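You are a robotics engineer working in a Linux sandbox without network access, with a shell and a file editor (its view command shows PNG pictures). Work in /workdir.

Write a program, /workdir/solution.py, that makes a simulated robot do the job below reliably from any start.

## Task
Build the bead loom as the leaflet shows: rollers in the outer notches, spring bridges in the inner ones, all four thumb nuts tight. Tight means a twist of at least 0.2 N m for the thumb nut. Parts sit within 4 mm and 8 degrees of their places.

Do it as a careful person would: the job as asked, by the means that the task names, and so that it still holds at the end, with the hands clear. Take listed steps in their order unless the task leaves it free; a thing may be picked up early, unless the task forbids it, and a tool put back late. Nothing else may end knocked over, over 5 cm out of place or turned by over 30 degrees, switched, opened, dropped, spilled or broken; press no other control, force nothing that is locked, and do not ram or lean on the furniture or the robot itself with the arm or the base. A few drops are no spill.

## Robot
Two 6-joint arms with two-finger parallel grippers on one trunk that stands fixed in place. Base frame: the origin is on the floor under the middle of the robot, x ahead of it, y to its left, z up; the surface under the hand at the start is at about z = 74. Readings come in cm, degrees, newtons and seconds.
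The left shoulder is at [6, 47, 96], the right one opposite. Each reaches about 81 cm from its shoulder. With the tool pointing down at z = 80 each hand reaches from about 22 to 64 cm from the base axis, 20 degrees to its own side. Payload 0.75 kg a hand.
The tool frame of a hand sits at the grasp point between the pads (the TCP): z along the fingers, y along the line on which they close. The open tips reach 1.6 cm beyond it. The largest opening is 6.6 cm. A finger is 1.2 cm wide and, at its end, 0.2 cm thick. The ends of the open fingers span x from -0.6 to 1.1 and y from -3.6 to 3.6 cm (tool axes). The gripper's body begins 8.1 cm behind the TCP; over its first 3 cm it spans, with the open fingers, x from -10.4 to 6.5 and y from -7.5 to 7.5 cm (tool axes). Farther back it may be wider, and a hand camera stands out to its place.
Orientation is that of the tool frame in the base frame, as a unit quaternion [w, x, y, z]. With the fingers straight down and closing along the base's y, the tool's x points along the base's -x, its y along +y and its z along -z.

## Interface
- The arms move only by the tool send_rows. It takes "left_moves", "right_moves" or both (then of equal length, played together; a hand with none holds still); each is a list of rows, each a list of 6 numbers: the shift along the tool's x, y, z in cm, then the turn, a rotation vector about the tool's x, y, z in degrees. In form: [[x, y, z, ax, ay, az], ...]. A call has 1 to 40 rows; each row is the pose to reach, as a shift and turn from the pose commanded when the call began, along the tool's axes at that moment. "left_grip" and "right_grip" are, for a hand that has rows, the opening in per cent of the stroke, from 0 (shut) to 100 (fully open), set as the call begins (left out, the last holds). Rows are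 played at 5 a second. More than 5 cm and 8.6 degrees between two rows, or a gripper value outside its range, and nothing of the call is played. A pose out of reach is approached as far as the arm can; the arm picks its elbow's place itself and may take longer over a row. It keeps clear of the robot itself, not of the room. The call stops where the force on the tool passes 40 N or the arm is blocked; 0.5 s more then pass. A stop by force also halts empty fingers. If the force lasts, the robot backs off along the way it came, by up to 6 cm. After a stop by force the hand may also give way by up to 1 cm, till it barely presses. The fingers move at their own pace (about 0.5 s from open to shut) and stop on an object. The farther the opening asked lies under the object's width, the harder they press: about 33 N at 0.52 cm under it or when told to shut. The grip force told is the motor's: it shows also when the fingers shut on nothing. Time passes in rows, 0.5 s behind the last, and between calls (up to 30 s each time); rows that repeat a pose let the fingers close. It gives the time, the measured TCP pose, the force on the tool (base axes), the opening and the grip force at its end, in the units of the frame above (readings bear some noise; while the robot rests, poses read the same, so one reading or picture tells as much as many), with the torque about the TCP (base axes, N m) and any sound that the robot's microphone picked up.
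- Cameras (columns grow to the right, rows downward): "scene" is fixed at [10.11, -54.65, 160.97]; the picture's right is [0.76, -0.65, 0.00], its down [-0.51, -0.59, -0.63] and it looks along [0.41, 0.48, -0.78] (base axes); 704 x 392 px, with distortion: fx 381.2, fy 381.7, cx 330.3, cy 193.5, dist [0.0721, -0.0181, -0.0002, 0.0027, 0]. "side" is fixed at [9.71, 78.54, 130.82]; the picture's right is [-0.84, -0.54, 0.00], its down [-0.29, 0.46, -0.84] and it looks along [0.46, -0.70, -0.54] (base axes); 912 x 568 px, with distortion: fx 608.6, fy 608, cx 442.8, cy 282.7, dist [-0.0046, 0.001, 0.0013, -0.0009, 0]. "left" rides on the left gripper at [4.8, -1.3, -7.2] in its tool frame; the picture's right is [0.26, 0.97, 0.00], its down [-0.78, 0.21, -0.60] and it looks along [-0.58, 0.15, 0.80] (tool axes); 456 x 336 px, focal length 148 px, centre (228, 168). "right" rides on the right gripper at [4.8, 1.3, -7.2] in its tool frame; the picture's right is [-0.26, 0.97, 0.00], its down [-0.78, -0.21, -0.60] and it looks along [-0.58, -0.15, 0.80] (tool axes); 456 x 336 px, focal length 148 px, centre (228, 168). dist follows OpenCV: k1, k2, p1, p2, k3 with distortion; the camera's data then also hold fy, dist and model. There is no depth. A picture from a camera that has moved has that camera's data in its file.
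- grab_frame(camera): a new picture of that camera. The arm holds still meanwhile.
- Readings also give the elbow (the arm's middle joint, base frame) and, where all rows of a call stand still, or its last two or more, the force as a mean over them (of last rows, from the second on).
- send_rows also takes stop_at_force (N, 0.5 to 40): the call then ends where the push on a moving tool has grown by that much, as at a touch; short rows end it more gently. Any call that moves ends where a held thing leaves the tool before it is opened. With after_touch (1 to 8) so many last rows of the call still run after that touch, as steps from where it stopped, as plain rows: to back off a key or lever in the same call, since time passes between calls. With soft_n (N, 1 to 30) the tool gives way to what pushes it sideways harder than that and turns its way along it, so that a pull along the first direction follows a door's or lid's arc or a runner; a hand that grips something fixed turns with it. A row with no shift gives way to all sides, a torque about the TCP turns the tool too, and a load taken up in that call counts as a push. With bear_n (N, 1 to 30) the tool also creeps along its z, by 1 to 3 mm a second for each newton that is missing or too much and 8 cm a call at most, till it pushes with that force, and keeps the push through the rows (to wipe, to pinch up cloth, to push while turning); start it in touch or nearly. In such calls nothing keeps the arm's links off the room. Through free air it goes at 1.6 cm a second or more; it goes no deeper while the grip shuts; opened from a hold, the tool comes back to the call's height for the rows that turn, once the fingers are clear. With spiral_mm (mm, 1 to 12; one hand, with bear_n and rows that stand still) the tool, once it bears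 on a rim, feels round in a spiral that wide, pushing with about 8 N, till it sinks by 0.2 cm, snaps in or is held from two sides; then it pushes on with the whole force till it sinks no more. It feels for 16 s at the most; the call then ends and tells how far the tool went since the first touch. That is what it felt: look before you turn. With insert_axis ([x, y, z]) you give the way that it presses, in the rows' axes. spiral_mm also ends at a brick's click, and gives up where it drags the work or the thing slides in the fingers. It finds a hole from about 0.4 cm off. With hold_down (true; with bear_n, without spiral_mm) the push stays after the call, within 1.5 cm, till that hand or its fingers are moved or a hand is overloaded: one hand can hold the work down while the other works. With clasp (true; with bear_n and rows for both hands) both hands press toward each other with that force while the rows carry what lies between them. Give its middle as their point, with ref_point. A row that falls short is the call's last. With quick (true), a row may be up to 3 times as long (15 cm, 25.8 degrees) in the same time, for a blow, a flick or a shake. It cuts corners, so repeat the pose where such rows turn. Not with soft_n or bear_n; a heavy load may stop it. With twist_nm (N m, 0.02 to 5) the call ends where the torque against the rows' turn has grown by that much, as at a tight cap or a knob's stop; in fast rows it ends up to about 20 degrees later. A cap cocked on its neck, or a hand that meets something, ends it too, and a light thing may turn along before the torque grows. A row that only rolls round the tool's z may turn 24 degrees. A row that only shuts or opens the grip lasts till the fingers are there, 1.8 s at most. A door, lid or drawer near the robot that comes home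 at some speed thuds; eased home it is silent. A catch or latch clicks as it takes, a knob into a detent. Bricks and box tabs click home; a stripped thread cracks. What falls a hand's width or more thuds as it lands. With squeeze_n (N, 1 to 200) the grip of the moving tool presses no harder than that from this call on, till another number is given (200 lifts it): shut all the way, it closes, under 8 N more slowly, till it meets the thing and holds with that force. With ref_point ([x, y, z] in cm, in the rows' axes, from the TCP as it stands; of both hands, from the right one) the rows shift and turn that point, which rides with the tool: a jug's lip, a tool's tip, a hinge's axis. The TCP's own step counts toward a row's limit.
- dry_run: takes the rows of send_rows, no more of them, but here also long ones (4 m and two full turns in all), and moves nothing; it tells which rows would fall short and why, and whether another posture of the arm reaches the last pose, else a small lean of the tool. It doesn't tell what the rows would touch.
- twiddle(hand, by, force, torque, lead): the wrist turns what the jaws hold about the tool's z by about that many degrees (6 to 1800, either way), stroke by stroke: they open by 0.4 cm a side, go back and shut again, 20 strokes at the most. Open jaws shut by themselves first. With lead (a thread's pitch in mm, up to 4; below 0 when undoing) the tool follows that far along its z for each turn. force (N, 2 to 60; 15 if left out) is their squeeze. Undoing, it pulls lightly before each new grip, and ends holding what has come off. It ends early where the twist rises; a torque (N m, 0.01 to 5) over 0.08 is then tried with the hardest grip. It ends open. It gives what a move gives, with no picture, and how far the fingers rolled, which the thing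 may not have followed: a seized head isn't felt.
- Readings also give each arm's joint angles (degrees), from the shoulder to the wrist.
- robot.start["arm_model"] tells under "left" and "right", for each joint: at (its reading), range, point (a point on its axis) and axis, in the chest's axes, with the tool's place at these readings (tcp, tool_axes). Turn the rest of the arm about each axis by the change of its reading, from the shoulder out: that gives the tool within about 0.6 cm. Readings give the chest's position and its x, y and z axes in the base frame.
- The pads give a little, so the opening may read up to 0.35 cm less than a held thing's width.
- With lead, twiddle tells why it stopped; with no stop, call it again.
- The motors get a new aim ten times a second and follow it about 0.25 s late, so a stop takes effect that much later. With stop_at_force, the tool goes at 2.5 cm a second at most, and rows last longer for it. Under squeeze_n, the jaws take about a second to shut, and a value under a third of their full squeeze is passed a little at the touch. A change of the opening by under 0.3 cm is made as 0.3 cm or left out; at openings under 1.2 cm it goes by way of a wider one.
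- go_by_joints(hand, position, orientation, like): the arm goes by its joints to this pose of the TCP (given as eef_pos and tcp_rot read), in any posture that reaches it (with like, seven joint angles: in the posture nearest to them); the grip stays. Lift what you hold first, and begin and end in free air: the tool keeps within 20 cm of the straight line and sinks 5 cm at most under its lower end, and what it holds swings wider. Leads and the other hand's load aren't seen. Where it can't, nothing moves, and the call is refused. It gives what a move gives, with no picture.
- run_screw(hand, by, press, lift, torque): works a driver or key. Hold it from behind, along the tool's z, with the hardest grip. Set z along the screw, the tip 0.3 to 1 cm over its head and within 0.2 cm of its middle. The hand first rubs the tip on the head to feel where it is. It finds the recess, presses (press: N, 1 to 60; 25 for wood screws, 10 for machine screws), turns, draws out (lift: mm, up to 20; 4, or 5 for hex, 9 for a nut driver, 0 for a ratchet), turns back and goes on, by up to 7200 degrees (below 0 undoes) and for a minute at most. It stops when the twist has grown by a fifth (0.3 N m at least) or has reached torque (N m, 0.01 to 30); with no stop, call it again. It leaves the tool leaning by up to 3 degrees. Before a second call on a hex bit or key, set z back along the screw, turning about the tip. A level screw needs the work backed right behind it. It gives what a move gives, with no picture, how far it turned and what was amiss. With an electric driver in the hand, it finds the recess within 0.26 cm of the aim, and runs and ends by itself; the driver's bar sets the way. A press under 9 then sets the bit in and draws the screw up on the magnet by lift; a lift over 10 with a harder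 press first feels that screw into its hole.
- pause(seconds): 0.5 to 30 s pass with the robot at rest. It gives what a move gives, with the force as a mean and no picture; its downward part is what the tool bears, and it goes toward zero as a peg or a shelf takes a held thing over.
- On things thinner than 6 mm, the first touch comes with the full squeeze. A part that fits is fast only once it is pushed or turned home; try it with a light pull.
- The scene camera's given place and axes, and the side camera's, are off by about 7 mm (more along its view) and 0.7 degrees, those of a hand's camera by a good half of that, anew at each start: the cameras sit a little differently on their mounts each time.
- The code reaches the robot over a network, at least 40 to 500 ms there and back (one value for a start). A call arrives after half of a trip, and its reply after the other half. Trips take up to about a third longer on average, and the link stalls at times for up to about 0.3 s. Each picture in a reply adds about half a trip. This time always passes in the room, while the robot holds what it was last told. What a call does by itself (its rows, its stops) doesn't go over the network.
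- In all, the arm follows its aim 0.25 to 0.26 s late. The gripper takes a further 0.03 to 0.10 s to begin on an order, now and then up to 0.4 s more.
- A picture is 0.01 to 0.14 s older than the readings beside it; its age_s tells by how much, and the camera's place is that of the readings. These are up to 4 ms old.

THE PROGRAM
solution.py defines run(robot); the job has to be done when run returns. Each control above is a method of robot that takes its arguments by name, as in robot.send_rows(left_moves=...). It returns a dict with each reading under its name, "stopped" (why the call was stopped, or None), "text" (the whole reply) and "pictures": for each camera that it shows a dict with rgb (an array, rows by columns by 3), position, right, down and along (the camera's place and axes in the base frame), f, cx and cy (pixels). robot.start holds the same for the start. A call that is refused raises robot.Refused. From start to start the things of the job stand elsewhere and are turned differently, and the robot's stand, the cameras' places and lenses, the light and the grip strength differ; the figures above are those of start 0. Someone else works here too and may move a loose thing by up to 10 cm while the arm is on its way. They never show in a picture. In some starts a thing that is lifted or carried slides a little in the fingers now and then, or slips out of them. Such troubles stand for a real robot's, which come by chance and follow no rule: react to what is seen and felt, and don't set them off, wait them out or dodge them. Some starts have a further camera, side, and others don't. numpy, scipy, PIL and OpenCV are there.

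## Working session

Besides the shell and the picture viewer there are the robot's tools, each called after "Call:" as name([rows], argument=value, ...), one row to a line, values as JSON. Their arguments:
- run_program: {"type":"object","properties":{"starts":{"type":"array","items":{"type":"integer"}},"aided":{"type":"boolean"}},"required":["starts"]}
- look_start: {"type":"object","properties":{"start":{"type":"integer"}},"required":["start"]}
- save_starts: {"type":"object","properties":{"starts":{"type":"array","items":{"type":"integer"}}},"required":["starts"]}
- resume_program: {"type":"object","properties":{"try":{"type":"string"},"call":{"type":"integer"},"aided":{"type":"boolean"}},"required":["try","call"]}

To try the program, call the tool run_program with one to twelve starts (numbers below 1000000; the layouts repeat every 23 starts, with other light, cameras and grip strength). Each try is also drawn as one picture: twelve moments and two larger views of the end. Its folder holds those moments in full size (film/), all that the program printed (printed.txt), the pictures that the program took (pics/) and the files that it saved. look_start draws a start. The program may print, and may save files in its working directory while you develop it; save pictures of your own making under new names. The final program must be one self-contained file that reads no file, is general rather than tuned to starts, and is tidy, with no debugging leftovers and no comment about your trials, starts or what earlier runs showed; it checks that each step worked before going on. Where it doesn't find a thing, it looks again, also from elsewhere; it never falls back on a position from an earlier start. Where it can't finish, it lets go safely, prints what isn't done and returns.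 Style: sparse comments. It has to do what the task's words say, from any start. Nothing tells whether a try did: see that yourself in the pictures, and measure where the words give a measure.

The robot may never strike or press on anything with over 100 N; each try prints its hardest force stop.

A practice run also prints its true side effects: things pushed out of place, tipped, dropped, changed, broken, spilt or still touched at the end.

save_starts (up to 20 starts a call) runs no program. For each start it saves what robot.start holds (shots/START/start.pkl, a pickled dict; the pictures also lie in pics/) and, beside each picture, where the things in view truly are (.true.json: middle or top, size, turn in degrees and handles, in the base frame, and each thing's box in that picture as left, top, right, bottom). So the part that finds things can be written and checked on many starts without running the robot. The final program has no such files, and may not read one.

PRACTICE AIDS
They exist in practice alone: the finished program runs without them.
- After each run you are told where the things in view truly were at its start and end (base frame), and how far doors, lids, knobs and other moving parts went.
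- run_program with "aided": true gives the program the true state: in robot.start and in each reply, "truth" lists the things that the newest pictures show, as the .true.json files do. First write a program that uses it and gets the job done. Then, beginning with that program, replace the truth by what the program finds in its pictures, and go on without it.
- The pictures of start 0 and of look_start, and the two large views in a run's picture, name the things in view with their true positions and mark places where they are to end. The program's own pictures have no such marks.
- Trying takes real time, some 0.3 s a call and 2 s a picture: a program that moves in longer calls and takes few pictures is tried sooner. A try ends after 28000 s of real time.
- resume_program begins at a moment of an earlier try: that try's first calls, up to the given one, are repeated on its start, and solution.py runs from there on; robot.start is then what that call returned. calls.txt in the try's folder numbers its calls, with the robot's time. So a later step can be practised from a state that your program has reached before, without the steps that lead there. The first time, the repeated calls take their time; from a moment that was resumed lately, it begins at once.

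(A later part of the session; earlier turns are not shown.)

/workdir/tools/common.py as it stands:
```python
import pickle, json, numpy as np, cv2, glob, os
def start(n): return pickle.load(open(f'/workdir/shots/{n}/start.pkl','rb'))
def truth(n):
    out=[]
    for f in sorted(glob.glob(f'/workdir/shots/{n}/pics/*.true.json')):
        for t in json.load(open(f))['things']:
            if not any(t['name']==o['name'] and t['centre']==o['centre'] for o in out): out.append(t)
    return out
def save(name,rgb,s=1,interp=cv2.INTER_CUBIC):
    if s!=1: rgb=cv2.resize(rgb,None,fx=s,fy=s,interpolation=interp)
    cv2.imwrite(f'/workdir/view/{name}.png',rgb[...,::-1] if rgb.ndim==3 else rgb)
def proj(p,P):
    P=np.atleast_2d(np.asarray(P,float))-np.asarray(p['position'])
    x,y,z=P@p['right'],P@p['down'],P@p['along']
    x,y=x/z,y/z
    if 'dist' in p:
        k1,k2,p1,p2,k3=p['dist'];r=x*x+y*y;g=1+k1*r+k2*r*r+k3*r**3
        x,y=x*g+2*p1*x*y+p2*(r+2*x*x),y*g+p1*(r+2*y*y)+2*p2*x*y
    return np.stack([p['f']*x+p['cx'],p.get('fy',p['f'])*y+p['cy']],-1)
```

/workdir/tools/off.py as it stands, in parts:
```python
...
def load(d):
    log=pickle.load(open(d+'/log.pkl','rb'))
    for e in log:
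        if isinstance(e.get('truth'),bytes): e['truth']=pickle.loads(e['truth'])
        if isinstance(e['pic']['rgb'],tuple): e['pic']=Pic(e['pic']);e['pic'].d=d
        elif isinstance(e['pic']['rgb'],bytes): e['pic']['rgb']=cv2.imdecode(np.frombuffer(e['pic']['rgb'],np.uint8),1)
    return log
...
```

```bash
cd /workdir; pgrep -af train.py; tail -3 nets/n3.log; ls -la nets; for s in 95 99 100 102 103 104 112 114 92 101; do echo "== $s"; grep -E "TROUBLE|UNSEATED|ADOPTED|HANDOVER|SHOVE|push err|set_down|base False|NUT" runs/018_start$s/dev.txt | cut -c1-210 | awk '!/no loose|no way/ || c++<2'; done
```

```text
40000 11499s loss 0.369 [0.93 0.97 0.96 0.95 0.95 0.88 0.86 0.78 0.84 0.89 0.97]
41000 11725s loss 0.374 [0.94 0.97 0.96 0.95 0.95 0.88 0.86 0.79 0.83 0.89 0.97]
42000 11956s loss 0.355 [0.94 0.97 0.96 0.95 0.95 0.88 0.86 0.8  0.84 0.89 0.97]
total 3480
drwxr-xr-x  2 agent agent   4096 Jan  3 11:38 .
drwxr-xr-x 16 agent agent   4096 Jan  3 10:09 ..
-rw-r--r--  1 agent agent 494470 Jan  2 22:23 n1.pkl
-rw-r--r--  1 agent agent 103030 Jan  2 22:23 n1.pkl.txt
-rw-r--r--  1 agent agent   1018 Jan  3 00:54 n2.log
-rw-r--r--  1 agent agent 494470 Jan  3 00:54 n2.pkl
-rw-r--r--  1 agent agent 102954 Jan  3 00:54 n2.pkl.txt
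-rw-r--r--  1 agent agent   3430 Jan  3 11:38 n3.log
-rw-r--r--  1 agent agent 925211 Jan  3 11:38 n3.pkl
-rw-r--r--  1 agent agent 189802 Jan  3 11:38 n3.pkl.txt
-rw-r--r--  1 agent agent 925211 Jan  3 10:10 n3a.pkl
-rw-r--r--  1 agent agent 189772 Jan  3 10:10 net.txt
-rw-r--r--  1 agent agent 102954 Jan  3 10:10 net_n2.txt
== 95
[254 456s] TROUBLE the roller has slipped out
[387 686s]     push err [-0.14  0.07 -0.19] F [-1.0, 2.1, 1.4]
[389 689s]     push err [ 0.02  0.02 -0.04] F [0.3, 0.1, 1.6]
[390 695s]     push err [ 0.03 -0.23  0.1 ] F [2.5, -2.7, -1.2]
[391 696s]     push err [-0.06 -0.08 -0.04] F [-1.6, 2.2, 1.7]
[392 697s] SHOVE True bridge [-0.16  5.    0.7  -0.   -0.   -0.  ]
[404 725s] HANDOVER [42. -6. 91.] q [ -46.  -44.   75.  -80.   38. -137.] [ 38. -52.  69.  28.  57.  26.] gap 0.6
[421 765s] TROUBLE the bridge has shifted in the fingers
[422 768s] set_down [47.   0.5 74. ] [0. 0. 1.] tilt 29
[473 858s] TROUBLE no loose bridge is in sight
[515 944s] TROUBLE no loose bridge is in sight
== 99
[236 543s] HANDOVER [42. -6. 91.] q [ 31. -50.  85.  83.  51.   5.] [-48. -41.  49. -26.  59. 149.] gap 0.5
[250 578s] set_down [43.  33.5 74. ] [0. 0. 1.] tilt 30
[281 647s]    base False [0. 0.] support 43 232
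[281 647s] TROUBLE the base is not where it was
[282 651s] set_down [43.  33.5 74. ] [0. 0. 1.] tilt 18
[343 808s] HANDOVER [42. -6. 91.] q [-53. -44.  63. -30.  27.  67.] [ 36. -64. 100.  66.  28.  64.] gap 0.2
[392 916s] HANDOVER [42. -6. 91.] q [-59. -41.  42.   5.  62.  34.] [ 35. -64. 103.  82.  29.  49.] gap 2.2
[397 933s] TROUBLE the other hand does not see the cheek
[399 939s] set_down [41.62 35.88 77.5 ] [-1.  0.  0.] tilt 30
[461 1096s] HANDOVER [36. -6. 91.] q [-57. -37.  41. -17.  62.  38.] [ 32. -63. 107.  85.  46.  57.] gap 0.6
[475 1130s] set_down [36.5   0.5  75.95] [0. 0. 1.] tilt 4
[543 1261s] TROUBLE no loose roller is in sight
[1007 2146s] NUT [-10.   -4.8] True [0.04, 0.03, 0.04, 0.03, 0.06, 0.03, 0.32, 0.22, 0.19, 0.17, 0.12, 0.08, 0.13, 0.26, 0.34, 0.33, 0.37, 0.34, 0.29, 0.2, 0.11] base moved [ 0.01  0.95 -2.22] truth (array([-0.
[1091 2298s] NUT [-10.    4.8] True [0.04, 0.06, 0.01, 0.02, 0.03, 0.02, 0.29, 0.33, 0.4] base moved [ 0.62  0.02 -1.8 ] truth (array([-0.07,  0.01,  0.03]), -39.0, 0)
[1182 2471s] NUT [10.  -4.8] True [0.03, 0.05, 0.03, 0.05, 0.01, -0.0, 0.13, 0.12, 0.05, 0.09, 0.18, 0.3, 0.33, 0.34, 0.27, 0.29, 0.21, 0.16, 0.09, 0.07, 0.08] base moved [-0.83  0.15 -2.27] truth (array([0.07,
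[1276 2644s] NUT [10.   4.8] True [0.06, 0.03, 0.03, 0.03, -0.03, 0.03, 0.23, 0.19, 0.15, 0.13, 0.1, 0.0, 0.09, 0.19, 0.33, 0.35, 0.3, 0.2, 0.25, 0.17, 0.14] base moved [0.17 0.01 1.04] truth (array([0.09, 0.02
== 100
[212 408s]     push err [ 0.08  0.18 -0.02] F [5.5, 2.9, -2.7]
[215 411s]     push err [-0.06 -0.13  0.1 ] F [-5.3, -2.4, 3.0]
[216 418s]     push err [-0.06  0.17  0.02] F [-10.7, -3.0, 1.9]
[217 418s]     push err [ 0.1  -0.57 -0.35] F [11.3, 2.3, -3.2]
[218 420s] SHOVE True cheek [  2.04  -1.74   0.09  -0.    -0.   -59.63]
[223 440s]     push err [ 0.07 -0.06  0.03] F [0.4, -0.3, -3.3]
[224 446s]     push err [0.09 0.03 0.53] F [0.2, 0.2, 1.6]
[226 449s]     push err [ 0.16 -0.07  0.13] F [-3.7, -1.0, 2.9]
[227 450s]     push err [0.09 0.01 0.  ] F [7.1, 2.3, -2.7]
[228 454s]     push err [-0.52  0.23 -0.23] F [-8.3, -2.7, 2.1]
[229 454s]     push err [-0.38 -0.15 -0.44] F [10.3, 3.2, -2.5]
[230 456s] SHOVE True cheek [  2.25   0.56   0.3   -0.    -0.   -15.34]
[230 456s] TROUBLE there is no way to take a cheek
[276 534s] TROUBLE there is no way to take a cheek
== 102
[209 404s] HANDOVER [42. -6. 91.] q [-47. -42.  61. -50.  42.  10.] [ 31. -58.  87.  60.  49.  11.] gap 0.7
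[223 432s] set_down [36.    2.   75.95] [0. 0. 1.] tilt 34
[298 570s] TROUBLE the roller does not look as it should
[662 1184s] UNSEATED nut [10.  -4.8] truth (array([-0.02,  0.07,  0.  ]), -1.0, 0)
[813 1427s] NUT [-10.   -4.8] True [-0.0, 0.03, 0.03, -0.0, 0.08, 0.02, 0.13, 0.16, 0.14, 0.16, 0.11, 0.04, 0.03, 0.15, 0.19, 0.23, 0.26, 0.28, 0.31, 0.38] base moved [-0.42 -0.28 -1.79] truth (array([-0.09,  9
[906 1578s] NUT [-10.    4.8] True [-0.01, 0.03, -0.0, 0.03, 0.0, 0.02, 0.29, 0.17, 0.18, 0.12, 0.04, 0.1, 0.21, 0.28, 0.31, 0.29, 0.28, 0.24, 0.23, 0.16, 0.04] base moved [-0.88 -0.24 -1.89] truth (array([ 0.0
[1029 1774s] NUT [10.  -4.8] True [0.01, 0.08, 0.02, 0.03, 0.02, 0.06, 0.16, 0.23, 0.28, 0.23, 0.24, 0.2, 0.2, 0.14, 0.08, 0.05, 0.12, 0.19, 0.28, 0.28, 0.27, 0.07, 0.21, 0.26, 0.3, 0.26, 0.25, 0.27, 0.18, 0.15
[1138 1938s] NUT [10.   4.8] True [0.07, 0.05, 0.03, 0.0, 0.01, 0.02, 0.26, 0.23, 0.2, 0.19, 0.13, 0.13, 0.1, 0.05, 0.12, 0.2, 0.28, 0.31, 0.32, 0.24, 0.24, 0.24, 0.27, 0.41] base moved [ 0.17  1.11 -2.01] trut
== 103
[686 1230s] TROUBLE no loose bar is in sight
[785 1397s] TROUBLE the bar does not go into its seat
[786 1399s] set_down [ 45.5 -16.   74.8] [0. 0. 1.] tilt 21
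[938 1667s]    base False [0. 0.] support 7 139
[938 1667s] TROUBLE the base is not where it was
[939 1668s] set_down [51.5 29.  74.8] [0. 0. 1.] tilt 29
[1054 1901s] TROUBLE the nut has slipped out
[1113 2014s] TROUBLE the fingers did not close on the nut
[1172 2126s]    base False [0. 0.] support 33 172
[1172 2126s] TROUBLE the base is not where it was
[1378 2462s] NUT [-10.   -4.8] True [0.08, 0.04, 0.0, 0.04, 0.04, 0.02, 0.17, 0.28, 0.22, 0.2, 0.17, 0.13, 0.06, 0.07, -0.02, 0.04, 0.18, 0.19, 0.23, 0.24, 0.21, 0.11, 0.23, 0.28, 0.19, 0.23, 0.13, 0.12, 0.07, 
[1517 2669s] NUT [-10.    4.8] True [0.01, 0.05, 0.03, 0.03, 0.09, 0.01, 0.13, 0.16, 0.12, 0.1, -0.01, 0.09, 0.21, 0.24, 0.26, 0.21, 0.17, 0.14, 0.07, 0.12, 0.07, 0.17, 0.1, 0.11, 0.13, 0.07, 0.1, 0.18, 0.21, 0
[1517 2669s] TROUBLE no loose nut is in sight
[1560 2742s] UNSEATED bar [10.  -4.8] truth (array([-0.01, -0.01, -0.02]), 0.0, 0)
== 104
[464 968s] TROUBLE no loose bar is in sight
[742 1567s] NUT [-10.   -4.8] True [0.05, -0.01, 0.0, 0.02, -0.01, 0.02, 0.23, 0.22, 0.15, 0.11, 0.16, 0.1, 0.18, 0.22, 0.29, 0.32, 0.28, 0.26, 0.19, 0.14, 0.07] base moved [-0.3   0.   -1.06] truth (array([ 0.
[883 1829s] NUT [-10.    4.8] True [0.06, 0.02, 0.02, 0.03, 0.03, 0.03, 0.29, 0.26, 0.21, 0.16, 0.13, 0.05, 0.06, 0.17, 0.26, 0.32, 0.28, 0.28, 0.24, 0.18, 0.2, 0.29, 0.26, 0.2, 0.14, 0.2, 0.13, 0.08, 0.11, 0.1
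[1008 2068s] NUT [10.  -4.8] True [0.05, 0.04, 0.01, 0.02, -0.02, 0.04, 0.14, 0.15, 0.12, 0.03, 0.13, 0.22, 0.26, 0.29, 0.26, 0.24, 0.18, 0.17, 0.14, 0.11, 0.12, 0.21, 0.14, 0.1, 0.08, 0.11, 0.18, 0.26, 0.34, 0
[1126 2292s] NUT [10.   4.8] True [0.06, 0.01, 0.01, 0.01, 0.02, 0.01, 0.17, 0.16, 0.16, 0.24, 0.23, 0.15, 0.17, 0.17, 0.08, 0.09, 0.16, 0.22, 0.25, 0.3, 0.26, 0.06, 0.14, 0.24, 0.28, 0.31, 0.22, 0.26, 0.17, 0.
== 112
[396 845s] TROUBLE the bar has shifted in the fingers
[397 848s] set_down [ 33.3  -34.64  74.87] [-0.   -0.05  1.  ] tilt 28
[512 1095s] TROUBLE no loose bar is in sight
[748 1574s] NUT [-10.   -4.8] True [-0.01, -0.01, 0.08, 0.07, 0.05, 0.06, 0.26, 0.25, 0.13, 0.14, 0.04, 0.06, 0.07, 0.21, 0.27, 0.38, 0.27, 0.25, 0.25, 0.19, 0.13] base moved [ 0.43  1.71 -4.14] truth (array([0
[866 1800s] NUT [-10.    4.8] True [0.03, 0.07, 0.06, 0.03, 0.02, 0.03, 0.16, 0.07, 0.04, 0.01, 0.11, 0.2, 0.22, 0.26, 0.33, 0.35, 0.33, 0.26, 0.27, 0.19, 0.17] base moved [-0.18  0.07  0.37] truth (array([-0.0
[955 1977s] NUT [10.  -4.8] True [0.03, 0.03, 0.03, 0.04, 0.02, 0.0, 0.15, 0.27, 0.35, 0.36, 0.36, 0.28, 0.22, 0.17, 0.17, 0.13, 0.02, 0.04, 0.19, 0.24, 0.37] base moved [-0.87 -0.44 -1.  ] truth (array([ 9.46,
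[967 2023s] HANDOVER [42.  6. 91.] q [ 43. -40.  70.  86.  41.  72.] [-38. -54.  76. -36.  50. -19.] gap -0.2
[981 2056s] set_down [31.5   8.   75.95] [0. 0. 1.] tilt 2
[1105 2300s] NUT [10.   4.8] True [0.04, 0.03, 0.05, 0.04, 0.05, 0.06, 0.06, 0.1, 0.11, 0.13, 0.05, -0.05, 0.1, 0.2, 0.19, 0.28, 0.18, 0.28, 0.27, 0.34, 0.35] base moved [-0.59 -0.3  -2.92] truth (array([0.02, 
== 114
[179 339s] HANDOVER [42. -6. 91.] q [-53. -47.  67. -33.  27.  70.] [ 37. -64.  99.  65.  28.  67.] gap 0.5
[193 366s] set_down [ 47.5 -23.5  74. ] [0. 0. 1.] tilt 31
[251 458s] HANDOVER [36.  0. 91.] q [-53. -48.  56. -14.  66.  41.] [ 42. -58.  94.  71.  38.  80.] gap 0.7
[388 676s] HANDOVER [42. -6. 91.] q [-44. -34.  48. -42.  49. -54.] [ 35. -58.  86.  53.  47.   2.] gap 0.3
[403 706s] set_down [ 49. -19.  74.] [0. 0. 1.] tilt 53
[518 897s] set_down [ 44.5 -34.   74.8] [0. 0. 1.] tilt 50
[555 957s] TROUBLE no loose bar is in sight
[645 1108s] TROUBLE the bar does not sit down
[646 1110s] set_down [ 41.5 -34.   74.8] [0. 0. 1.] tilt 1
[747 1269s] TROUBLE the bar does not go into its seat
[748 1272s] set_down [ 43.  -34.   74.8] [0. 0. 1.] tilt 1
[1015 1696s] NUT [-10.   -4.8] True [0.03, 0.03, 0.0, 0.05, 0.05, -0.0, 0.1, 0.21, 0.28, 0.34, 0.32, 0.27, 0.24, 0.21, 0.21, 0.09, 0.13, 0.11, 0.21, 0.31, 0.37] base moved [-0.17 -0.1   0.96] truth (array([ 0.0
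[1116 1844s] NUT [-10.    4.8] True [0.05, 0.01, 0.05, 0.04, 0.02, 0.05, 0.17, 0.18, 0.2, 0.26, 0.26, 0.22, 0.17, 0.16, 0.12, 0.08, 0.13, 0.19, 0.29, 0.37, 0.31] base moved [-0.38  0.35  2.36] truth (array([ 0.
[1232 2014s] NUT [10.  -4.8] True [0.08, 0.08, 0.03, 0.05, -0.02, 0.11, 0.18, 0.24, 0.09, 0.07, 0.09, 0.08, 0.1, 0.25, 0.33, 0.32, 0.36, 0.35, 0.25, 0.19, 0.22, 0.27, 0.37, 0.32, 0.23, 0.2, 0.14, 0.11, 0.1, 0.0
[1389 2255s] NUT [10.   4.8] True [0.01, 0.02, 0.02, 0.01, 0.08, -0.01, 0.31, 0.26, 0.2, 0.2, 0.2, 0.16, 0.11, 0.05, 0.16, 0.25, 0.27, 0.29, 0.28, 0.29, 0.19, 0.25, 0.27, 0.25, 0.23, 0.25, 0.19, 0.18, 0.11, 0.1
== 92
[214 436s] TROUBLE the fingers do not get down
[270 569s] set_down [54.  45.5 74. ] [0. 0. 1.] tilt 43
[509 987s] TROUBLE the bar does not sit down
[510 990s] set_down [48.  21.5 74.8] [0. 0. 1.] tilt 5
[689 1318s] TROUBLE the nut has shifted in the fingers
[690 1320s] set_down [61.28 34.84 74.77] [0.01 0.   1.  ] tilt 19
[921 1764s] NUT [-10.   -4.8] True [0.01, 0.01, 0.03, -0.01, 0.03, 0.01, 0.18, 0.29, 0.32, 0.24, 0.24, 0.16, 0.13, 0.13, 0.09, 0.07, 0.15, 0.22, 0.32, 0.26, 0.2] base moved [-0.19 -0.03 -1.35] truth (array([-0.
[1011 1922s] NUT [-10.    4.8] True [0.1, 0.04, 0.01, 0.04, 0.04, 0.04, 0.36, 0.29, 0.24, 0.24, 0.2, 0.2, 0.08, 0.04, 0.16, 0.27, 0.33, 0.36, 0.32, 0.26, 0.17] base moved [-0.86 -0.18 -2.71] truth (array([0.04,
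[1011 1922s] TROUBLE no loose nut is in sight
[1066 2066s] HANDOVER [42. -6. 91.] q [-43. -40.  70. -84.  41. -73.] [ 38. -53.  75.  35.  51.  20.] gap -0.2
[1080 2096s] set_down [36.    0.5  75.95] [0. 0. 1.] tilt 3
[1213 2326s] NUT [10.  -4.8] True [0.02, 0.01, 0.02, 0.05, -0.01, 0.05, 0.13, 0.19, 0.19, 0.22, 0.3, 0.27, 0.21, 0.16, 0.07, 0.07, 0.05, 0.15, 0.23, 0.3, 0.35] base moved [-0.34  0.27  1.21] truth (array([0.06,
[1350 2553s] NUT [10.   4.8] True [0.05, 0.09, 0.01, 0.12, 0.07, 0.08, 0.22, 0.17, 0.16, 0.11, 0.05, 0.07, 0.14, 0.21, 0.3, 0.29, 0.26, 0.19, 0.16, 0.22, 0.13, 0.3, 0.22, 0.18, 0.1, 0.06, 0.03, 0.07, 0.13, 0.22
== 101
[448 747s] UNSEATED bar [10.   4.8] truth (array([-0.02,  0.05, -0.02]), 0.0, 0)
[452 755s] TROUBLE the bar does not look as it should
[495 829s] ADOPTED bar [10.   4.8] (array([-0.02,  0.05, -0.02]), 0.0, 0)
[641 1085s] NUT [-10.   -4.8] True [0.03, 0.05, 0.02, 0.01, 0.06, 0.06, 0.21, 0.31, 0.22, 0.23, 0.2, 0.08, 0.17, 0.22, 0.28, 0.37, 0.37, 0.41] base moved [ 0.09  0.72 -0.68] truth (array([ 0.11, -0.03,  0.03]),
[761 1263s] NUT [-10.    4.8] True [0.0, 0.04, 0.01, 0.02, 0.03, 0.01, 0.13, 0.12, 0.19, 0.22, 0.31, 0.33, 0.33, 0.37] base moved [-0.02  0.16  0.37] truth (array([-0.04, -0.05,  0.03]), 24.0, 0)
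[880 1451s] NUT [10.  -4.8] True [0.04, 0.03, 0.0, -0.02, 0.07, 0.02, 0.25, 0.32, 0.33, 0.31, 0.3, 0.25, 0.25, 0.2, 0.2, 0.17, 0.26, 0.3, 0.37] base moved [-0.39 -1.26  0.68] truth (array([-19.98,  -0.15,   0.0
[998 1636s] NUT [10.   4.8] True [0.03, 0.06, 0.01, 0.07, 0.06, 0.06, 0.26, 0.27, 0.24, 0.2, 0.13, 0.06, 0.2, 0.23, 0.31, 0.33, 0.39, 0.37, 0.35, 0.35, 0.23] base moved [-0.61 -0.27 -2.95] truth (array([-0.09, 
```

```bash
cd /workdir; cp nets/n3.pkl.txt nets/net.txt; cd tools; grep -n "\.prob" *.py | head; cat lib.py; ls -la ../data | head -20; python3 - <<'E'
import glob,numpy as np
n=0
for f in sorted(glob.glob('/workdir/data/*_l.npy')): n+=len(np.load(f,mmap_mode='r'))
print(n)
E
```

```text
chkm2.py:9:        im=(255*(v.rgb/255)**.6).astype(np.uint8);im[v.prob[-1]>0,2]=160
chock.py:17:        SHAPES['mat']=Shape([block(P['l'],(k*P['i'],k*P['o']),(0,P['h'])) for k in SIGNS],step=.2);b=Body('mat',m.T@pose([P['x'],s*P['y'],MAT]));v.prob[CLASS['mat']]=0
dims2.py:19:        J=job_of(log);J.segment=V[0][2] if V else J.segment;v=view_of(J,e);v.prob=v.prob.astype(np.float16);V.append((v,e,J.segment))
dims2.py:27:            keep=v.prob;v.prob=keep.astype('f');B=bodies_of(v.e);b=B[i]
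dims2.py:28:            adjust([v],[b],{b:(b.T,[.4,.4,.4,3,3,3],np.eye(3))},[3,2,2],B,play=0);_,d,w,l=v.match(b,B,2);tot+=w@np.exp(-d*d/.4)/(l.sum()+5);v.prob=keep
label0.py:19:        for v in op: v.prob[-1]=dk
label0.py:24:            v.prob=rule_prob(v.e['pic']['rgb'],cache[k]);v.clear=cv2.erode(1-v.prob[-1],np.ones((5,5)))
label0.py:58:    G,m=grid_mean(views,lambda v:v.prob[CLASS['mat']],74.8);sc=cv2.blur(m.astype('f'),(41,47));by=sure[0].T[1,3];mats=[]
label0.py:63:    for v in views: v.prob[CLASS['mat']]=v.prob[0]
label0.py:83:        f=cv2.GaussianBlur(v.rgb,(0,0),.8);v.prob[CLASS['leaflet']]=((f.min(2)>110)&(f.min(2)>.68*f.max(2))&(f[...,0]>=f[...,2]*.97)).astype('f')
import os; os.environ.setdefault('OPENBLAS_NUM_THREADS','1')
import sys,time
from common import *
for f in sorted(glob.glob('/workdir/src/[a-g]_*.py')): exec(compile(open(f).read(),f,'exec'))
np.set_printoptions(precision=2,suppress=True,linewidth=200)
View.prob=property(lambda v:v.levels.astype('f')/255)
from scipy.spatial import ConvexHull
SHAPES['leaflet']=Shape([block((0, 0.2), 21.0, (0, 29.8))], step=1.0)
KIND={'loom base':'base','loom cheek':'cheek','warp roller':'roller','spring bridge':'bridge','clamp bar':'bar','thumb nut':'nut'}
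def finger_pieces(o):
    out=[]
    def sec(z,a,b,s,t=None):
        L=1.6-z;t=min(.16+.42*L,2.3) if t is None else t
        return [[x,s*(o/2+y),z] for x in(a,b) for y in(.096*L,t)]
    for s in SIGNS:
        for pc in[[(1.6,-.146,.828),(-.3,-.817,1.216)],[(-.3,-.817,.22),(-5.2,-2.55,-1.55),(-5.7,-2.4,-1.7)],[(-.3,.22,1.216),(-4.,1.03,1.97)],[(-4.,1.03,1.97),(-4.3,1.07,2.15),(-5.0,1.9,3.1),(-5.7,1.8,3.1)],[(-5.55,-1.8,1.8),(-9,-1.8,1.8)]]:
            out.append(np.array(sum([sec(z,a,b,s) for z,a,b in pc],[])))
    return out
UV=np.stack(np.meshgrid(np.arange(456.),np.arange(336.)),-1)
def finger_depth(M,o,f=148.1):
    D=(np.concatenate([(UV-[228,168])/f,np.ones((336,456,1))],-1).reshape(-1,3)@M[:3,:3].T).astype('f');e=M[:3,3];best=np.full(len(D),np.inf,'f');lo=100*456
    for V in finger_pieces(o):
        eq=np.unique(ConvexHull(V).equations.round(5),axis=0).astype('f');den=D[lo:]@eq[:,:3].T;num=-(eq[:,:3]@e+eq[:,3]).astype('f');den[abs(den)<1e-7]=1e-7;t=num/den
        t0=np.where(den<0,t,0).max(1);t1=np.where(den>0,t,np.inf).min(1);best[lo:]=np.where(t0<t1,np.minimum(best[lo:],t0),best[lo:])
    return best.reshape(336,456)
def overlay(v,bodies,s=3,gamma=1):
    im=cv2.resize((255*(v.rgb/255)**gamma).astype(np.uint8),None,fx=s,fy=s,interpolation=cv2.INTER_CUBIC)
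    for b in bodies:
        P,u,n,l,rim=v.edges(b,bodies);c=v.clear[u[:,1].astype(int),u[:,0].astype(int)]>.5
        for (x,y),r in zip(((u+.5)*s-.5)[c],rim[c]): cv2.circle(im,(int(round(x)),int(round(y))),0 if s<3 else 1,(0,255,0) if r else (0,255,255),-1)
    return im
def render(v,bodies):
    depth=np.full((336,456),np.inf);idx=np.full((336,456),-1);eye=v.camera()[:3,3]
    for i,b in enumerate(bodies):
        T=b.pose(v);u,z=v.project(apply(T,list(itertools.product(*zip(b.shape.low,b.shape.high)))))
        if z.max()<1: continue
        x0,y0=np.clip(u.min(0)-2,0,[456,336]).astype(int);x1,y1=np.clip(u.max(0)+3,0,[456,336]).astype(int)
        if z.min()<1: x0,y0,x1,y1=0,0,456,336
        if x1<=x0 or y1<=y0: continue
        t=b.shape.hit(apply(inv(T),eye),v.rays(UV[y0:y1,x0:x1].reshape(-1,2))@T[:3,:3]).reshape(y1-y0,x1-x0);m=t<depth[y0:y1,x0:x1]
        depth[y0:y1,x0:x1][m]=t[m];idx[y0:y1,x0:x1][m]=i
    return idx,depth
def mosaic(ims,n):
    ims=list(ims);ims+=[np.zeros_like(ims[0])]*(-len(ims)%n);return np.vstack([np.hstack(ims[i:i+n]) for i in range(0,len(ims),n)])
def finger_masks(M,o,f=148.1):
    """depth of the exact lower finger, mask of the rough whole"""
    def one(pcs):
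        D=(np.concatenate([(UV-[228,168])/f,np.ones((336,456,1))],-1).reshape(-1,3)@M[:3,:3].T).astype('f');e=M[:3,3];best=np.full(len(D),np.inf,'f');lo=90*456
        for V in pcs:
            eq=np.unique(ConvexHull(V).equations.round(5),axis=0).astype('f');den=D[lo:]@eq[:,:3].T;num=-(eq[:,:3]@e+eq[:,3]).astype('f');den[abs(den)<1e-7]=1e-7;t=num/den
            t0=np.where(den<0,t,0).max(1);t1=np.where(den>0,t,np.inf).min(1);best[lo:]=np.where(t0<t1,np.minimum(best[lo:],t0),best[lo:])
        return best.reshape(336,456)
    P=finger_pieces(o);a=one([P[0],P[2],P[5],P[7]]);return a,one([P[i] for i in(1,3,4,6,8,9)])
_fm={}
PAL=np.array([[0,0,0],[120,90,40],[40,60,200],[255,255,255],[255,160,0],[200,0,0],[0,220,0],[0,220,220],[255,0,255],[255,255,0],[110,110,110]]+[[60,0,80]]*243+[[0,70,70],[255,255,255]],np.uint8)
def make_label(v,bodies,doubt=()):
    idx,depth=render(v,bodies);rgb=cv2.GaussianBlur(v.rgb.astype('f'),(0,0),1.2)
    lab=np.array([CLASS[b.kind] for b in bodies]+[0],np.uint8)[idx]
    mats=[b for b in bodies if b.kind=='mat'];front=min(m.T[0,3] for m in mats)-11.8-12;by=np.mean([m.T[1,3] for m in mats])
    D=v.rays(UV);e=v.camera()[:3,3];t=(74-e[2])/np.minimum(D[...,2],-1e-3);P=e+t[...,None]*D
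    key=(v.arm.mount.tobytes(),round(v.opening*20))
    if key not in _fm:
        if len(_fm)>40:_fm.clear()
        _fm[key]=finger_masks(v.arm.mount,v.opening)
    fa,fb=_fm[key];rough=np.isfinite(fb).astype(np.uint8);wide=cv2.dilate(rough,np.ones((19,19)))>0;core=cv2.erode(rough,np.ones((13,13)))>0
    on=(P[...,0]>front+2)&(P[...,0]<front+62)&(abs(P[...,1]-by)<62);s=(rgb[...,0]-rgb[...,2])/(rgb[...,0]+rgb[...,2]+20)
    m=on&(idx<0)&~wide&~np.isfinite(fa)&(P[...,0]<front+38)&(abs(P[...,1]-by)<40);med=np.median(s[m]) if m.sum()>300 else .33
    free=idx<0;lab[free]=254;lab[free&(s<.42*med)]=0;lab[free&on&(s>.66*med)]=1;lab[free&(P[...,0]<front-3)]=0
    for p,r in doubt:
        u,z=v.project(np.array([p]));dist=np.linalg.norm(np.cross(unit(D),p-e),axis=-1);lab[(dist<r)&(D@(p-e)>0)]=255
    tip=fa<depth+.15;dark=np.median(rgb[core|tip].reshape(-1,3).max(1))
    big=np.isin(lab,(2,3,4))&(rgb.max(2)<dark*1.15)&(s<.35*med)&(lab!=2);lab[cv2.erode(big.astype(np.uint8),np.ones((3,3)))>0]=255
    grey=(s<.45*med)&(rgb.max(2)<dark*1.5+8);near=~(depth<cv2.erode(np.minimum(fb,99).astype('f'),np.ones((19,19)))-.3)
    m=wide&near&(grey|(rough>0))&(lab<10);lab[m]=np.where(lab[m]<2,254,lab[m]+20);lab[near&(core&(rgb.max(2)<dark*2.2+15)|(rough>0)&grey)]=10;lab[tip]=10
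    return lab
def show_label(rgb,lab):
    c=PAL[lab];out=(rgb*.55+c*.45).astype(np.uint8);return out
total 2910708
drwxr-xr-x  2 agent agent    12288 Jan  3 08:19 .
drwxr-xr-x 16 agent agent     4096 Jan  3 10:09 ..
-rw-r--r--  1 agent agent 16760419 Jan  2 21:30 005_start2.npz
-rw-r--r--  1 agent agent  7967360 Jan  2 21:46 005_start2_l.npy
-rw-r--r--  1 agent agent 23901824 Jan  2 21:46 005_start2_r.npy
-rw-r--r--  1 agent agent 16375766 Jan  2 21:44 005_start4.npz
-rw-r--r--  1 agent agent  8273792 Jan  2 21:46 005_start4_l.npy
-rw-r--r--  1 agent agent 24821120 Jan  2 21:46 005_start4_r.npy
-rw-r--r--  1 agent agent 16353338 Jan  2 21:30 005_start6.npz
-rw-r--r--  1 agent agent  8120576 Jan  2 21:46 005_start6_l.npy
-rw-r--r--  1 agent agent 24361472 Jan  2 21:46 005_start6_r.npy
-rw-r--r--  1 agent agent 17078276 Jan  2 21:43 006_start0.npz
-rw-r--r--  1 agent agent  8120576 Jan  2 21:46 006_start0_l.npy
-rw-r--r--  1 agent agent 24361472 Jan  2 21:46 006_start0_r.npy
-rw-r--r--  1 agent agent 18205403 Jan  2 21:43 006_start11.npz
-rw-r--r--  1 agent agent  8120576 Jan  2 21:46 006_start11_l.npy
-rw-r--r--  1 agent agent 24361472 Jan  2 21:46 006_start11_r.npy
-rw-r--r--  1 agent agent 16044279 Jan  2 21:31 006_start12.npz
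-rw-r--r--  1 agent agent  8273792 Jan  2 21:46 006_start12_l.npy
3205
```

```bash
cd /workdir/tools; (nohup python3 label2.py ../runs/017_start* ../runs/018_start* > ../nets/label.log 2>&1 &) ; cd ..; sed -n '/^\[686 /,$p' runs/018_start103/dev.txt | cut -c1-170 | head -150
```

```text
[686 1230s]    seen bar [-0.08 -0.07  0.02 -0.04 -0.4   0.1 ] 0.87 [39. 85.]
[686 1230s] SEATED bar [10.  -4.8] truth (array([-0.03, -0.06, -0.02]), -1.0, 0)
[686 1230s] checkpoint
[686 1230s] TROUBLE no loose bar is in sight
[729 1303s] survey 16 base [42.58  4.77 81.45] stretch 58.1 front 26.0 [[41.8, 5.7, 82.0]] [ 0.5  0.1 -0.6 -4.7 -3.7 -3.1] [-0.4  0.6 -0.7 -2.   0.7  3.1]
[729 1303s]    seen bar [ 0.04  0.    0.02  0.08 -0.18  0.44] 0.42 [74. 84.]
[729 1303s] checkpoint
[733 1325s] inspect bar [ 54.46 -12.12  75.25] up [-0.    0.01  1.  ] moved [0.12 1.05] fix [-0.19 -0.08  0.01  0.   -0.68 -0.07]
[733 1325s] take right bar tilt 1 cost 6 w 1.8 q [ 35. -12.  22.  -0.  79. 100.]
[741 1334s]   held [ 0.02 -0.    0.07  0.7  -0.78  0.01] support [71. 87.] fill 0.96 open 1.74
[743 1338s]     misfit [ 0.04  0.06  3.93  0.12 -0.11  0.07] F [4.9, 5.7, 0.2]
[750 1346s]     misfit [ 0.15 -0.13  2.39 -0.05 -0.21 -0.15] F [6.0, 5.9, 3.7]
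[751 1348s]     misfit [ 0.16 -0.13  2.39 -0.48 -0.74  0.21] F [4.3, 5.2, 7.0]
[752 1354s]   > send_rows {'bear_n': 6, 'spiral_mm': 4} | the right tool went since the first touch: [-0.19, -0.12, -1.98] / stopped in row 2 (right hand): it sank and be
[753 1354s]   held [ 0.11  0.02 -0.15  0.97 -7.82  0.06] support [62. 77.] fill 0.85 open 1.74
[753 1354s]     misfit [ 0.18  0.    0.6  -0.21  6.23  0.59] F [0.3, 0.3, 4.6]
[755 1358s]     misfit [ 0.22 -0.01  0.59 -0.51 -0.29  2.74] F [0.2, 0.3, 9.0]
[756 1360s]     misfit [ 0.21 -0.03  0.47 -0.64 -0.47  2.59] F [-0.4, -1.2, 8.7]
[758 1362s]   held [  0.    -0.    -0.08   0.54 -11.56  -0.06] support [59. 76.] fill 0.90 open 1.74
[758 1362s]     misfit [ 0.2   0.01  0.56 -0.12 11.28  2.92] F [-5.5, -3.4, 3.7]
[760 1364s]   held [-0.1  -0.01  0.04  0.23 -0.4   0.15] support [65. 77.] fill 0.93 open 1.74
[765 1370s]     misfit [ 0.06 -0.09  0.78  0.07 -0.4   2.92] F [-1.5, 0.6, 2.9]
[766 1372s]     misfit [ 0.08 -0.06  0.51 -0.23 -0.61  2.97] F [-0.7, 1.6, 4.6]
[768 1375s]     misfit [ 0.04  0.01  0.68 -0.14 -0.51  3.18] F [1.8, 2.4, -0.4]
[775 1382s]     misfit [ 0.01 -0.09  0.5   0.26 -0.1   3.27] F [-2.4, -0.6, 5.1]
[776 1384s]     misfit [ 0.03 -0.1   0.49  0.16 -0.18  3.42] F [-5.2, -3.7, 8.2]
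[778 1387s]     misfit [ 0.09 -0.08  0.53 -0.07 -0.09  3.23] F [-6.7, -4.3, 2.5]
[782 1392s]     misfit [ 0.14 -0.05  0.63 -0.06 -0.24  3.28] F [-2.3, -0.5, 3.1]
[783 1394s]     misfit [ 0.15 -0.06  0.52 -0.1  -0.33  3.12] F [-3.8, -2.0, 7.1]
[785 1397s]     misfit [ 0.04 -0.1   0.54  0.35 -0.44  2.8 ] F [-1.1, 1.4, 0.8]
[785 1397s] TROUBLE the bar does not go into its seat
[786 1399s] set_down [ 45.5 -16.   74.8] [0. 0. 1.] tilt 21
[788 1406s]   held [-0.07 -0.02  0.04 -0.15  2.53  0.39] support [77. 84.] fill 0.93 open 1.74
[836 1484s] survey 16 base [42.61  4.54 81.16] stretch 58.0 front 26.0 [[41.9, 5.5, 82.0]] [ 0.4  0.2 -0.6 -4.6 -3.9 -3.1] [-0.5  0.6 -0.5 -1.9  0.6  3. ]
[836 1484s]    seen bar [-0.02 -0.05 -0.01  0.02  0.11 -0.77] 0.33 [40. 61.]
[836 1484s] checkpoint
[840 1510s] inspect bar [ 45.28 -16.53  75.32] up [ 0.01 -0.    1.  ] moved [  0.09 179.87] fix [-0.19  0.03 -0.03 -0.38 -0.29  0.05]
[840 1510s] take right bar tilt 1 cost 0 w 1.8 q [ 38. -35.  69.  -0.  55.   8.]
[846 1516s]   held [ 0.06  0.   -0.04  1.04  1.19  0.5 ] support [87. 95.] fill 0.99 open 1.74
[848 1521s]     misfit [0.09 0.25 3.48 0.3  0.22 0.89] F [-6.6, -7.3, -1.0]
[853 1527s]     misfit [ 0.2  -0.06  2.29 -0.48 -0.65 -0.06] F [4.3, 4.9, 8.9]
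[854 1529s]     misfit [ 0.22 -0.08  2.29 -0.55 -0.74 -0.05] F [0.0, 0.2, 10.5]
[855 1535s]   > send_rows {'bear_n': 6, 'spiral_mm': 4} | the right tool went since the first touch: [-0.1, -0.19, -1.98] / stopped in row 2 (right hand): it sank and bea
[856 1535s]   held [ 0.01 -0.01 -0.01  0.07  5.95  0.17] support [73. 93.] fill 0.86 open 1.74
[856 1535s]     misfit [ 0.03  0.01  0.46 -1.05  4.56 -0.05] F [-0.1, -0.5, 4.8]
[858 1538s]     misfit [ 0.01 -0.05  0.04 -0.14  0.1   3.06] F [-0.3, 0.5, 1.6]
[859 1539s]     misfit [ 0.04 -0.07 -0.01 -0.07  0.    0.15] F [0.7, 0.3, 9.7]
[860 1539s]     misfit [ 0.06 -0.09 -0.05  0.22 -0.04  0.19] F [0.7, 0.3, 9.7]
[866 1547s]    seen bar [-0.02  0.05  0.04  0.09 -0.01 -0.58] 0.72 [52. 89.]
[866 1547s] SEATED bar [-10.   -4.8] truth (array([ 0.08, -0.03, -0.02]), 0.0, 0)
[866 1547s] checkpoint
[871 1564s] inspect nut [29.9  21.53 74.69] up [-0. -0.  1.] moved [0.13 0.53] fix [ 0.01 -0.14  0.18 -0.49 -0.19 -0.26]
[871 1564s] take left nut tilt 0 cost 0 w 2.54 q [-47. -54. 109.  -0.  35.  -2.]
[880 1574s]   held [ 0.   -0.01 -0.07  0.28  1.81 -0.01] support [45. 53.] fill 0.99 open 2.49
[882 1578s]     misfit [-0.07 -0.48  2.51  0.04 -0.26  0.29] F [-1.6, 1.7, 0.0]
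[887 1584s]     misfit [-0.   -0.04  1.08 -0.2   0.14 -0.11] F [-0.2, 0.4, 2.0]
[888 1586s]     misfit [ 0.02 -0.03  0.86 -0.32  0.15 -0.08] F [0.7, 0.0, 1.8]
[889 1588s]     misfit [ 0.03 -0.05  0.62 -0.43  0.17  0.1 ] F [-0.5, 0.8, 3.9]
[890 1588s]     misfit [ 0.03 -0.06  0.59 -0.47  0.17 -0.02] F [-0.5, 0.8, 3.9]
[896 1596s]    seen nut [ 0.01 -0.04 -0.   -0.06 -0.07  0.  ] 0.98 [37. 47.]
[896 1596s] SEATED nut [10.   4.8] truth (array([0.02, 0.04, 0.  ]), -5.0, 0)
[896 1596s] checkpoint
[901 1611s] inspect nut [ 36.86 -17.99  75.38] up [-0.07  0.06  1.  ] moved [0.24 4.78] fix [ 0.08  0.03  0.02 -0.32  0.32  0.24]
[901 1611s] take right nut tilt 6 cost 0 w 2.54 q [ 40. -46.  90.   8.  46.   5.]
[907 1618s]   held [ 0.04  0.   -0.23  0.27  2.05 -0.01] support [44. 53.] fill 1.00 open 2.44
[909 1622s]     misfit [0.02 0.37 2.33 1.41 0.09 0.19] F [-2.5, -2.5, 1.3]
[916 1630s]     misfit [ 0.01 -0.01  1.04 -0.26 -0.2   0.02] F [-0.6, -0.3, 1.1]
[917 1631s]     misfit [ 0.    0.    0.59 -0.17  0.04  0.03] F [-2.8, -3.2, 1.1]
[918 1632s]     misfit [ 0.02 -0.01  0.58 -0.01 -0.13  0.1 ] F [-0.9, -1.9, 10.7]
[919 1632s]     misfit [-0.01  0.01  0.6  -0.1  -0.16  0.04] F [-0.9, -1.9, 10.7]
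[925 1641s]    seen nut [-0.   -0.02  0.01  0.29  0.23 -0.  ] 0.97 [41. 49.]
[925 1641s] SEATED nut [-10.    4.8] truth (array([20.02,  0.04,  0.  ]), -5.0, 0)
[925 1641s] checkpoint
[930 1654s] inspect nut [44.32 44.01 75.55] up [0.01 0.   1.  ] moved [0.15 0.34] fix [ 0.07 -0.01 -0.14 -0.25  0.44  0.  ]
[930 1654s] take left nut tilt 0 cost 0 w 2.54 q [ -4. -51. 101.   0.  40.  -5.]
[934 1660s]   closed at 2.84 for 2.54
[936 1661s]   held [-0.34  0.02  0.33  0.55  3.19 -0.03] support [40. 50.] fill 1.00 open 2.44
[938 1667s]   held [-0.13 -0.    0.24  0.12 25.33 -0.03] support [38. 43.] fill 1.00 open 2.26
[938 1667s]    base False [0. 0.] support 7 139
[938 1667s] TROUBLE the base is not where it was
[939 1668s] set_down [51.5 29.  74.8] [0. 0. 1.] tilt 29
[940 1670s]   > send_rows {} | stopped in row 1 (left hand): the held thing left the tool; the commanded pose is now the measured one
[984 1746s] survey 16 base [ 41.46 -11.84  59.38] stretch 61.7 front 26.0 [[40.5, -10.8, 61.0]] [ 0.7  0.6 -1.6 -4.2 -3.2 -2.5] [-0.7  0.5 -0.4 -2.2  0.3  3.4]
[984 1746s]    seen bar [-0.01 -0.01  0.02 -0.   -0.26 -0.25] 0.36 [38. 44.]
[984 1746s] checkpoint
[1043 1866s] survey 16 base [32.35 -6.46 97.68] stretch 53.2 front 26.0 [[31.6, -5.9, 98.0]] [ 0.7 -0.1 -0.  -4.5 -4.3 -3.1] [-0.3  0.4 -0.6 -2.2  0.5  3.2]
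[1043 1866s] checkpoint
[1047 1889s] inspect nut [50.43 19.88 75.52] up [ 0.   -0.01  1.  ] moved [ 0.08 57.68] fix [ 0.02 -0.02 -0.04  0.01  0.39  0.03]
[1047 1889s] take left nut tilt 0 cost 0 w 2.54 q [-31. -32.  62.  -0.  59.  -1.]
[1053 1899s]   closed at 2.15 for 2.54
[1054 1901s]   > send_rows {} | stopped in row 5 (left hand): the held thing left the tool; the commanded pose is now the measured one
[1054 1901s] TROUBLE the nut has slipped out
[1099 1977s] survey 16 base [32.25 -6.57 97.75] stretch 53.2 front 25.0 [[31.6, -5.9, 98.0]] [ 0.3 -0.1 -0.4 -4.4 -3.8 -3.4] [-0.3  0.3 -0.3 -2.2  0.2  3. ]
[1099 1977s] checkpoint
[1103 2003s] inspect nut [51.13 18.89 75.57] up [ 0.01 -0.    1.  ] moved [0.1  0.49] fix [ 0.07  0.02 -0.02  0.02  0.39  0.18]
[1103 2003s] take left nut tilt 1 cost 0 w 2.54 q [-32. -30.  58.   0.  61.  -2.]
[1113 2014s]   closed at 3.71 for 2.54
[1113 2014s] TROUBLE the fingers did not close on the nut
[1158 2087s] survey 16 base [32.33 -6.49 97.69] stretch 53.2 front 26.0 [[31.6, -5.9, 98.0]] [ 0.6 -0.2  0.  -4.5 -4.3 -3.1] [-0.3  0.3 -0.5 -2.2  0.5  3.2]
[1158 2087s] checkpoint
[1162 2113s] inspect nut [52.45 17.62 75.56] up [ 0.01 -0.    1.  ] moved [ 0.04 59.01] fix [ 0.08 -0.02 -0.02  0.01  0.61  0.19]
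[1162 2113s] take left nut tilt 0 cost 0 w 2.54 q [-32. -26.  50.   0.  65.  -2.]
[1168 2120s]   closed at 2.84 for 2.54
[1170 2122s]   held [-0.19  0.03  0.17  0.14  2.21 -0.01] support [46. 54.] fill 1.00 open 2.44
[1172 2126s]   held [-0.59  0.02  0.76 -0.05 11.45  0.01] support [30. 46.] fill 0.99 open 2.38
[1172 2126s]    base False [0. 0.] support 33 172
[1172 2126s] TROUBLE the base is not where it was
[1173 2129s]   > send_rows {} | stopped in row 4 (left hand): the held thing left the tool; the commanded pose is now the measured one
[1217 2202s] survey 15 base [32.23 -7.26 95.23] stretch 54.1 front 25.0 [[31.3, -6.5, 96.0]] [ 0.7  0.8 -1.3 -4.1 -3.5 -3. ] [-0.5  0.6 -1.2 -2.4  1.   3.2]
[1217 2202s]    seen bar [-0.01  0.03  0.01 -0.04  0.01 -0.09] 0.17 [29. 76.]
[1217 2202s] checkpoint
[1221 2225s] inspect nut [ 38.28 -52.61  74.74] up [-0.05  0.07  1.  ] moved [0.2  0.15] fix [ 0.12  0.03 -0.01  0.09 -0.13 -0.2 ]
[1221 2225s] take right nut tilt 5 cost 0 w 2.54 q [-12. -55. 112.   5.  37.  58.]
[1227 2232s]   held [ 0.03  0.01  0.12 -0.22  4.21 -0.01] support [45. 58.] fill 0.99 open 2.49
[1229 2238s]    base True [0.2  0.22] support 38 100
[1229 2238s]     misfit [-0.95 -0.43  1.17  4.04 -0.72  0.76] F [-1.0, -1.0, 0.5]
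[1234 2245s]     misfit [ 0.03  0.04  0.97  0.09 -0.17 -0.03] F [0.6, 1.2, 1.0]
[1235 2247s]     misfit [ 0.05  0.05  0.83  0.09 -0.17 -0.02] F [-2.4, -1.4, 11.5]
[1236 2247s]   held [ 0.06  0.   -0.03  0.27  4.22 -0.02] support [44. 52.] fill 1.00 open 2.49
[1236 2247s]    base True [0.03 0.06] support 16 70
[1236 2247s]     misfit [ 0.06  0.13  0.84  4.4  -0.03 -0.15] F [-2.4, -1.4, 11.5]
[1240 2251s]    base True [0.05 0.11] support 42 121
[1242 2256s]    seen nut [-0.01 -0.04  0.04  0.04 -0.16 -0.  ] 0.97 [31. 46.]
[1242 2256s] SEATED nut [-10.   -4.8] truth (array([0.04, 0.01, 0.  ]), 34.0, 0)
[1242 2256s] checkpoint
[1244 2262s]    base True [0.1 0.2] support 93 218
[1248 2265s]    base True [0.01 0.1 ] support 94 215
[1258 2281s]    base True [0.12 0.1 ] support 94 215
[1266 2295s]    base True [0.08 0.02] support 95 212
[1274 2309s]    base True [0.07 0.02] support 91 213
[1282 2323s]    base True [0.01 0.01] support 88 213
[1290 2337s]    base True [0.01 0.11] support 93 213
[1298 2351s]    base True [0.1 0.3] support 90 211
[1303 2360s]   > send_rows {'twist_nm': 0.15} | stopped in row 19 (right hand): the torque grew by the amount asked; the commanded pose is now the measured one
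[1352 2425s]    base True [0.18 0.21] support 95 213
[1376 2458s]    base True [0.07 0.26] support 105 242
[1378 2462s]    base True [0.62 0.63] support 131 227
[1378 2462s]    seen nut [ 0.01  0.   -0.02 -0.21  0.49 -0.  ] 0.96 [22. 49.]
[1378 2462s] NUT [-10.   -4.8] True [0.08, 0.04, 0.0, 0.04, 0.04, 0.02, 0.17, 0.28, 0.22, 0.2, 0.17, 0.13, 0.06, 0.07, -0.02, 0.04, 0.18, 0.19, 0.23, 0.24, 0.21, 0.11, 0.
[1378 2462s] checkpoint
[1440 2565s]   > send_rows {'twist_nm': 0.15} | stopped in row 17 (right hand): the torque grew by the amount asked; the commanded pose is now the measured one
[1517 2669s]    base True [0.55 0.23] support 186 226
[1517 2669s]    seen nut [-0.02 -0.01  0.01 -0.04  0.31 -0.  ] 0.94 [17. 48.]
[1517 2669s] NUT [-10.    4.8] True [0.01, 0.05, 0.03, 0.03, 0.09, 0.01, 0.13, 0.16, 0.12, 0.1, -0.01, 0.09, 0.21, 0.24, 0.26, 0.21, 0.17, 0.14, 0.07, 0.12, 0.07, 0.17, 0
[1517 2669s] checkpoint
[1517 2669s] TROUBLE no loose nut is in sight
[1560 2742s] survey 15 base [30.97 -8.57 92.74] stretch 54.9 front 25.0 [[30.3, -7.8, 94.0]] [ 0.4 -0.2 -0.3 -4.3 -4.2 -3.1] [-0.4  0.5 -0.4 -2.5  0.5  3.5]
[1560 2742s]    seen bar [ 0.03  0.   -0.03 -0.18  0.44 -0.07] 0.07 [36. 57.]
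[1560 2742s] UNSEATED bar [10.  -4.8] truth (array([-0.01, -0.01, -0.02]), 0.0, 0)
[1560 2742s] checkpoint
```

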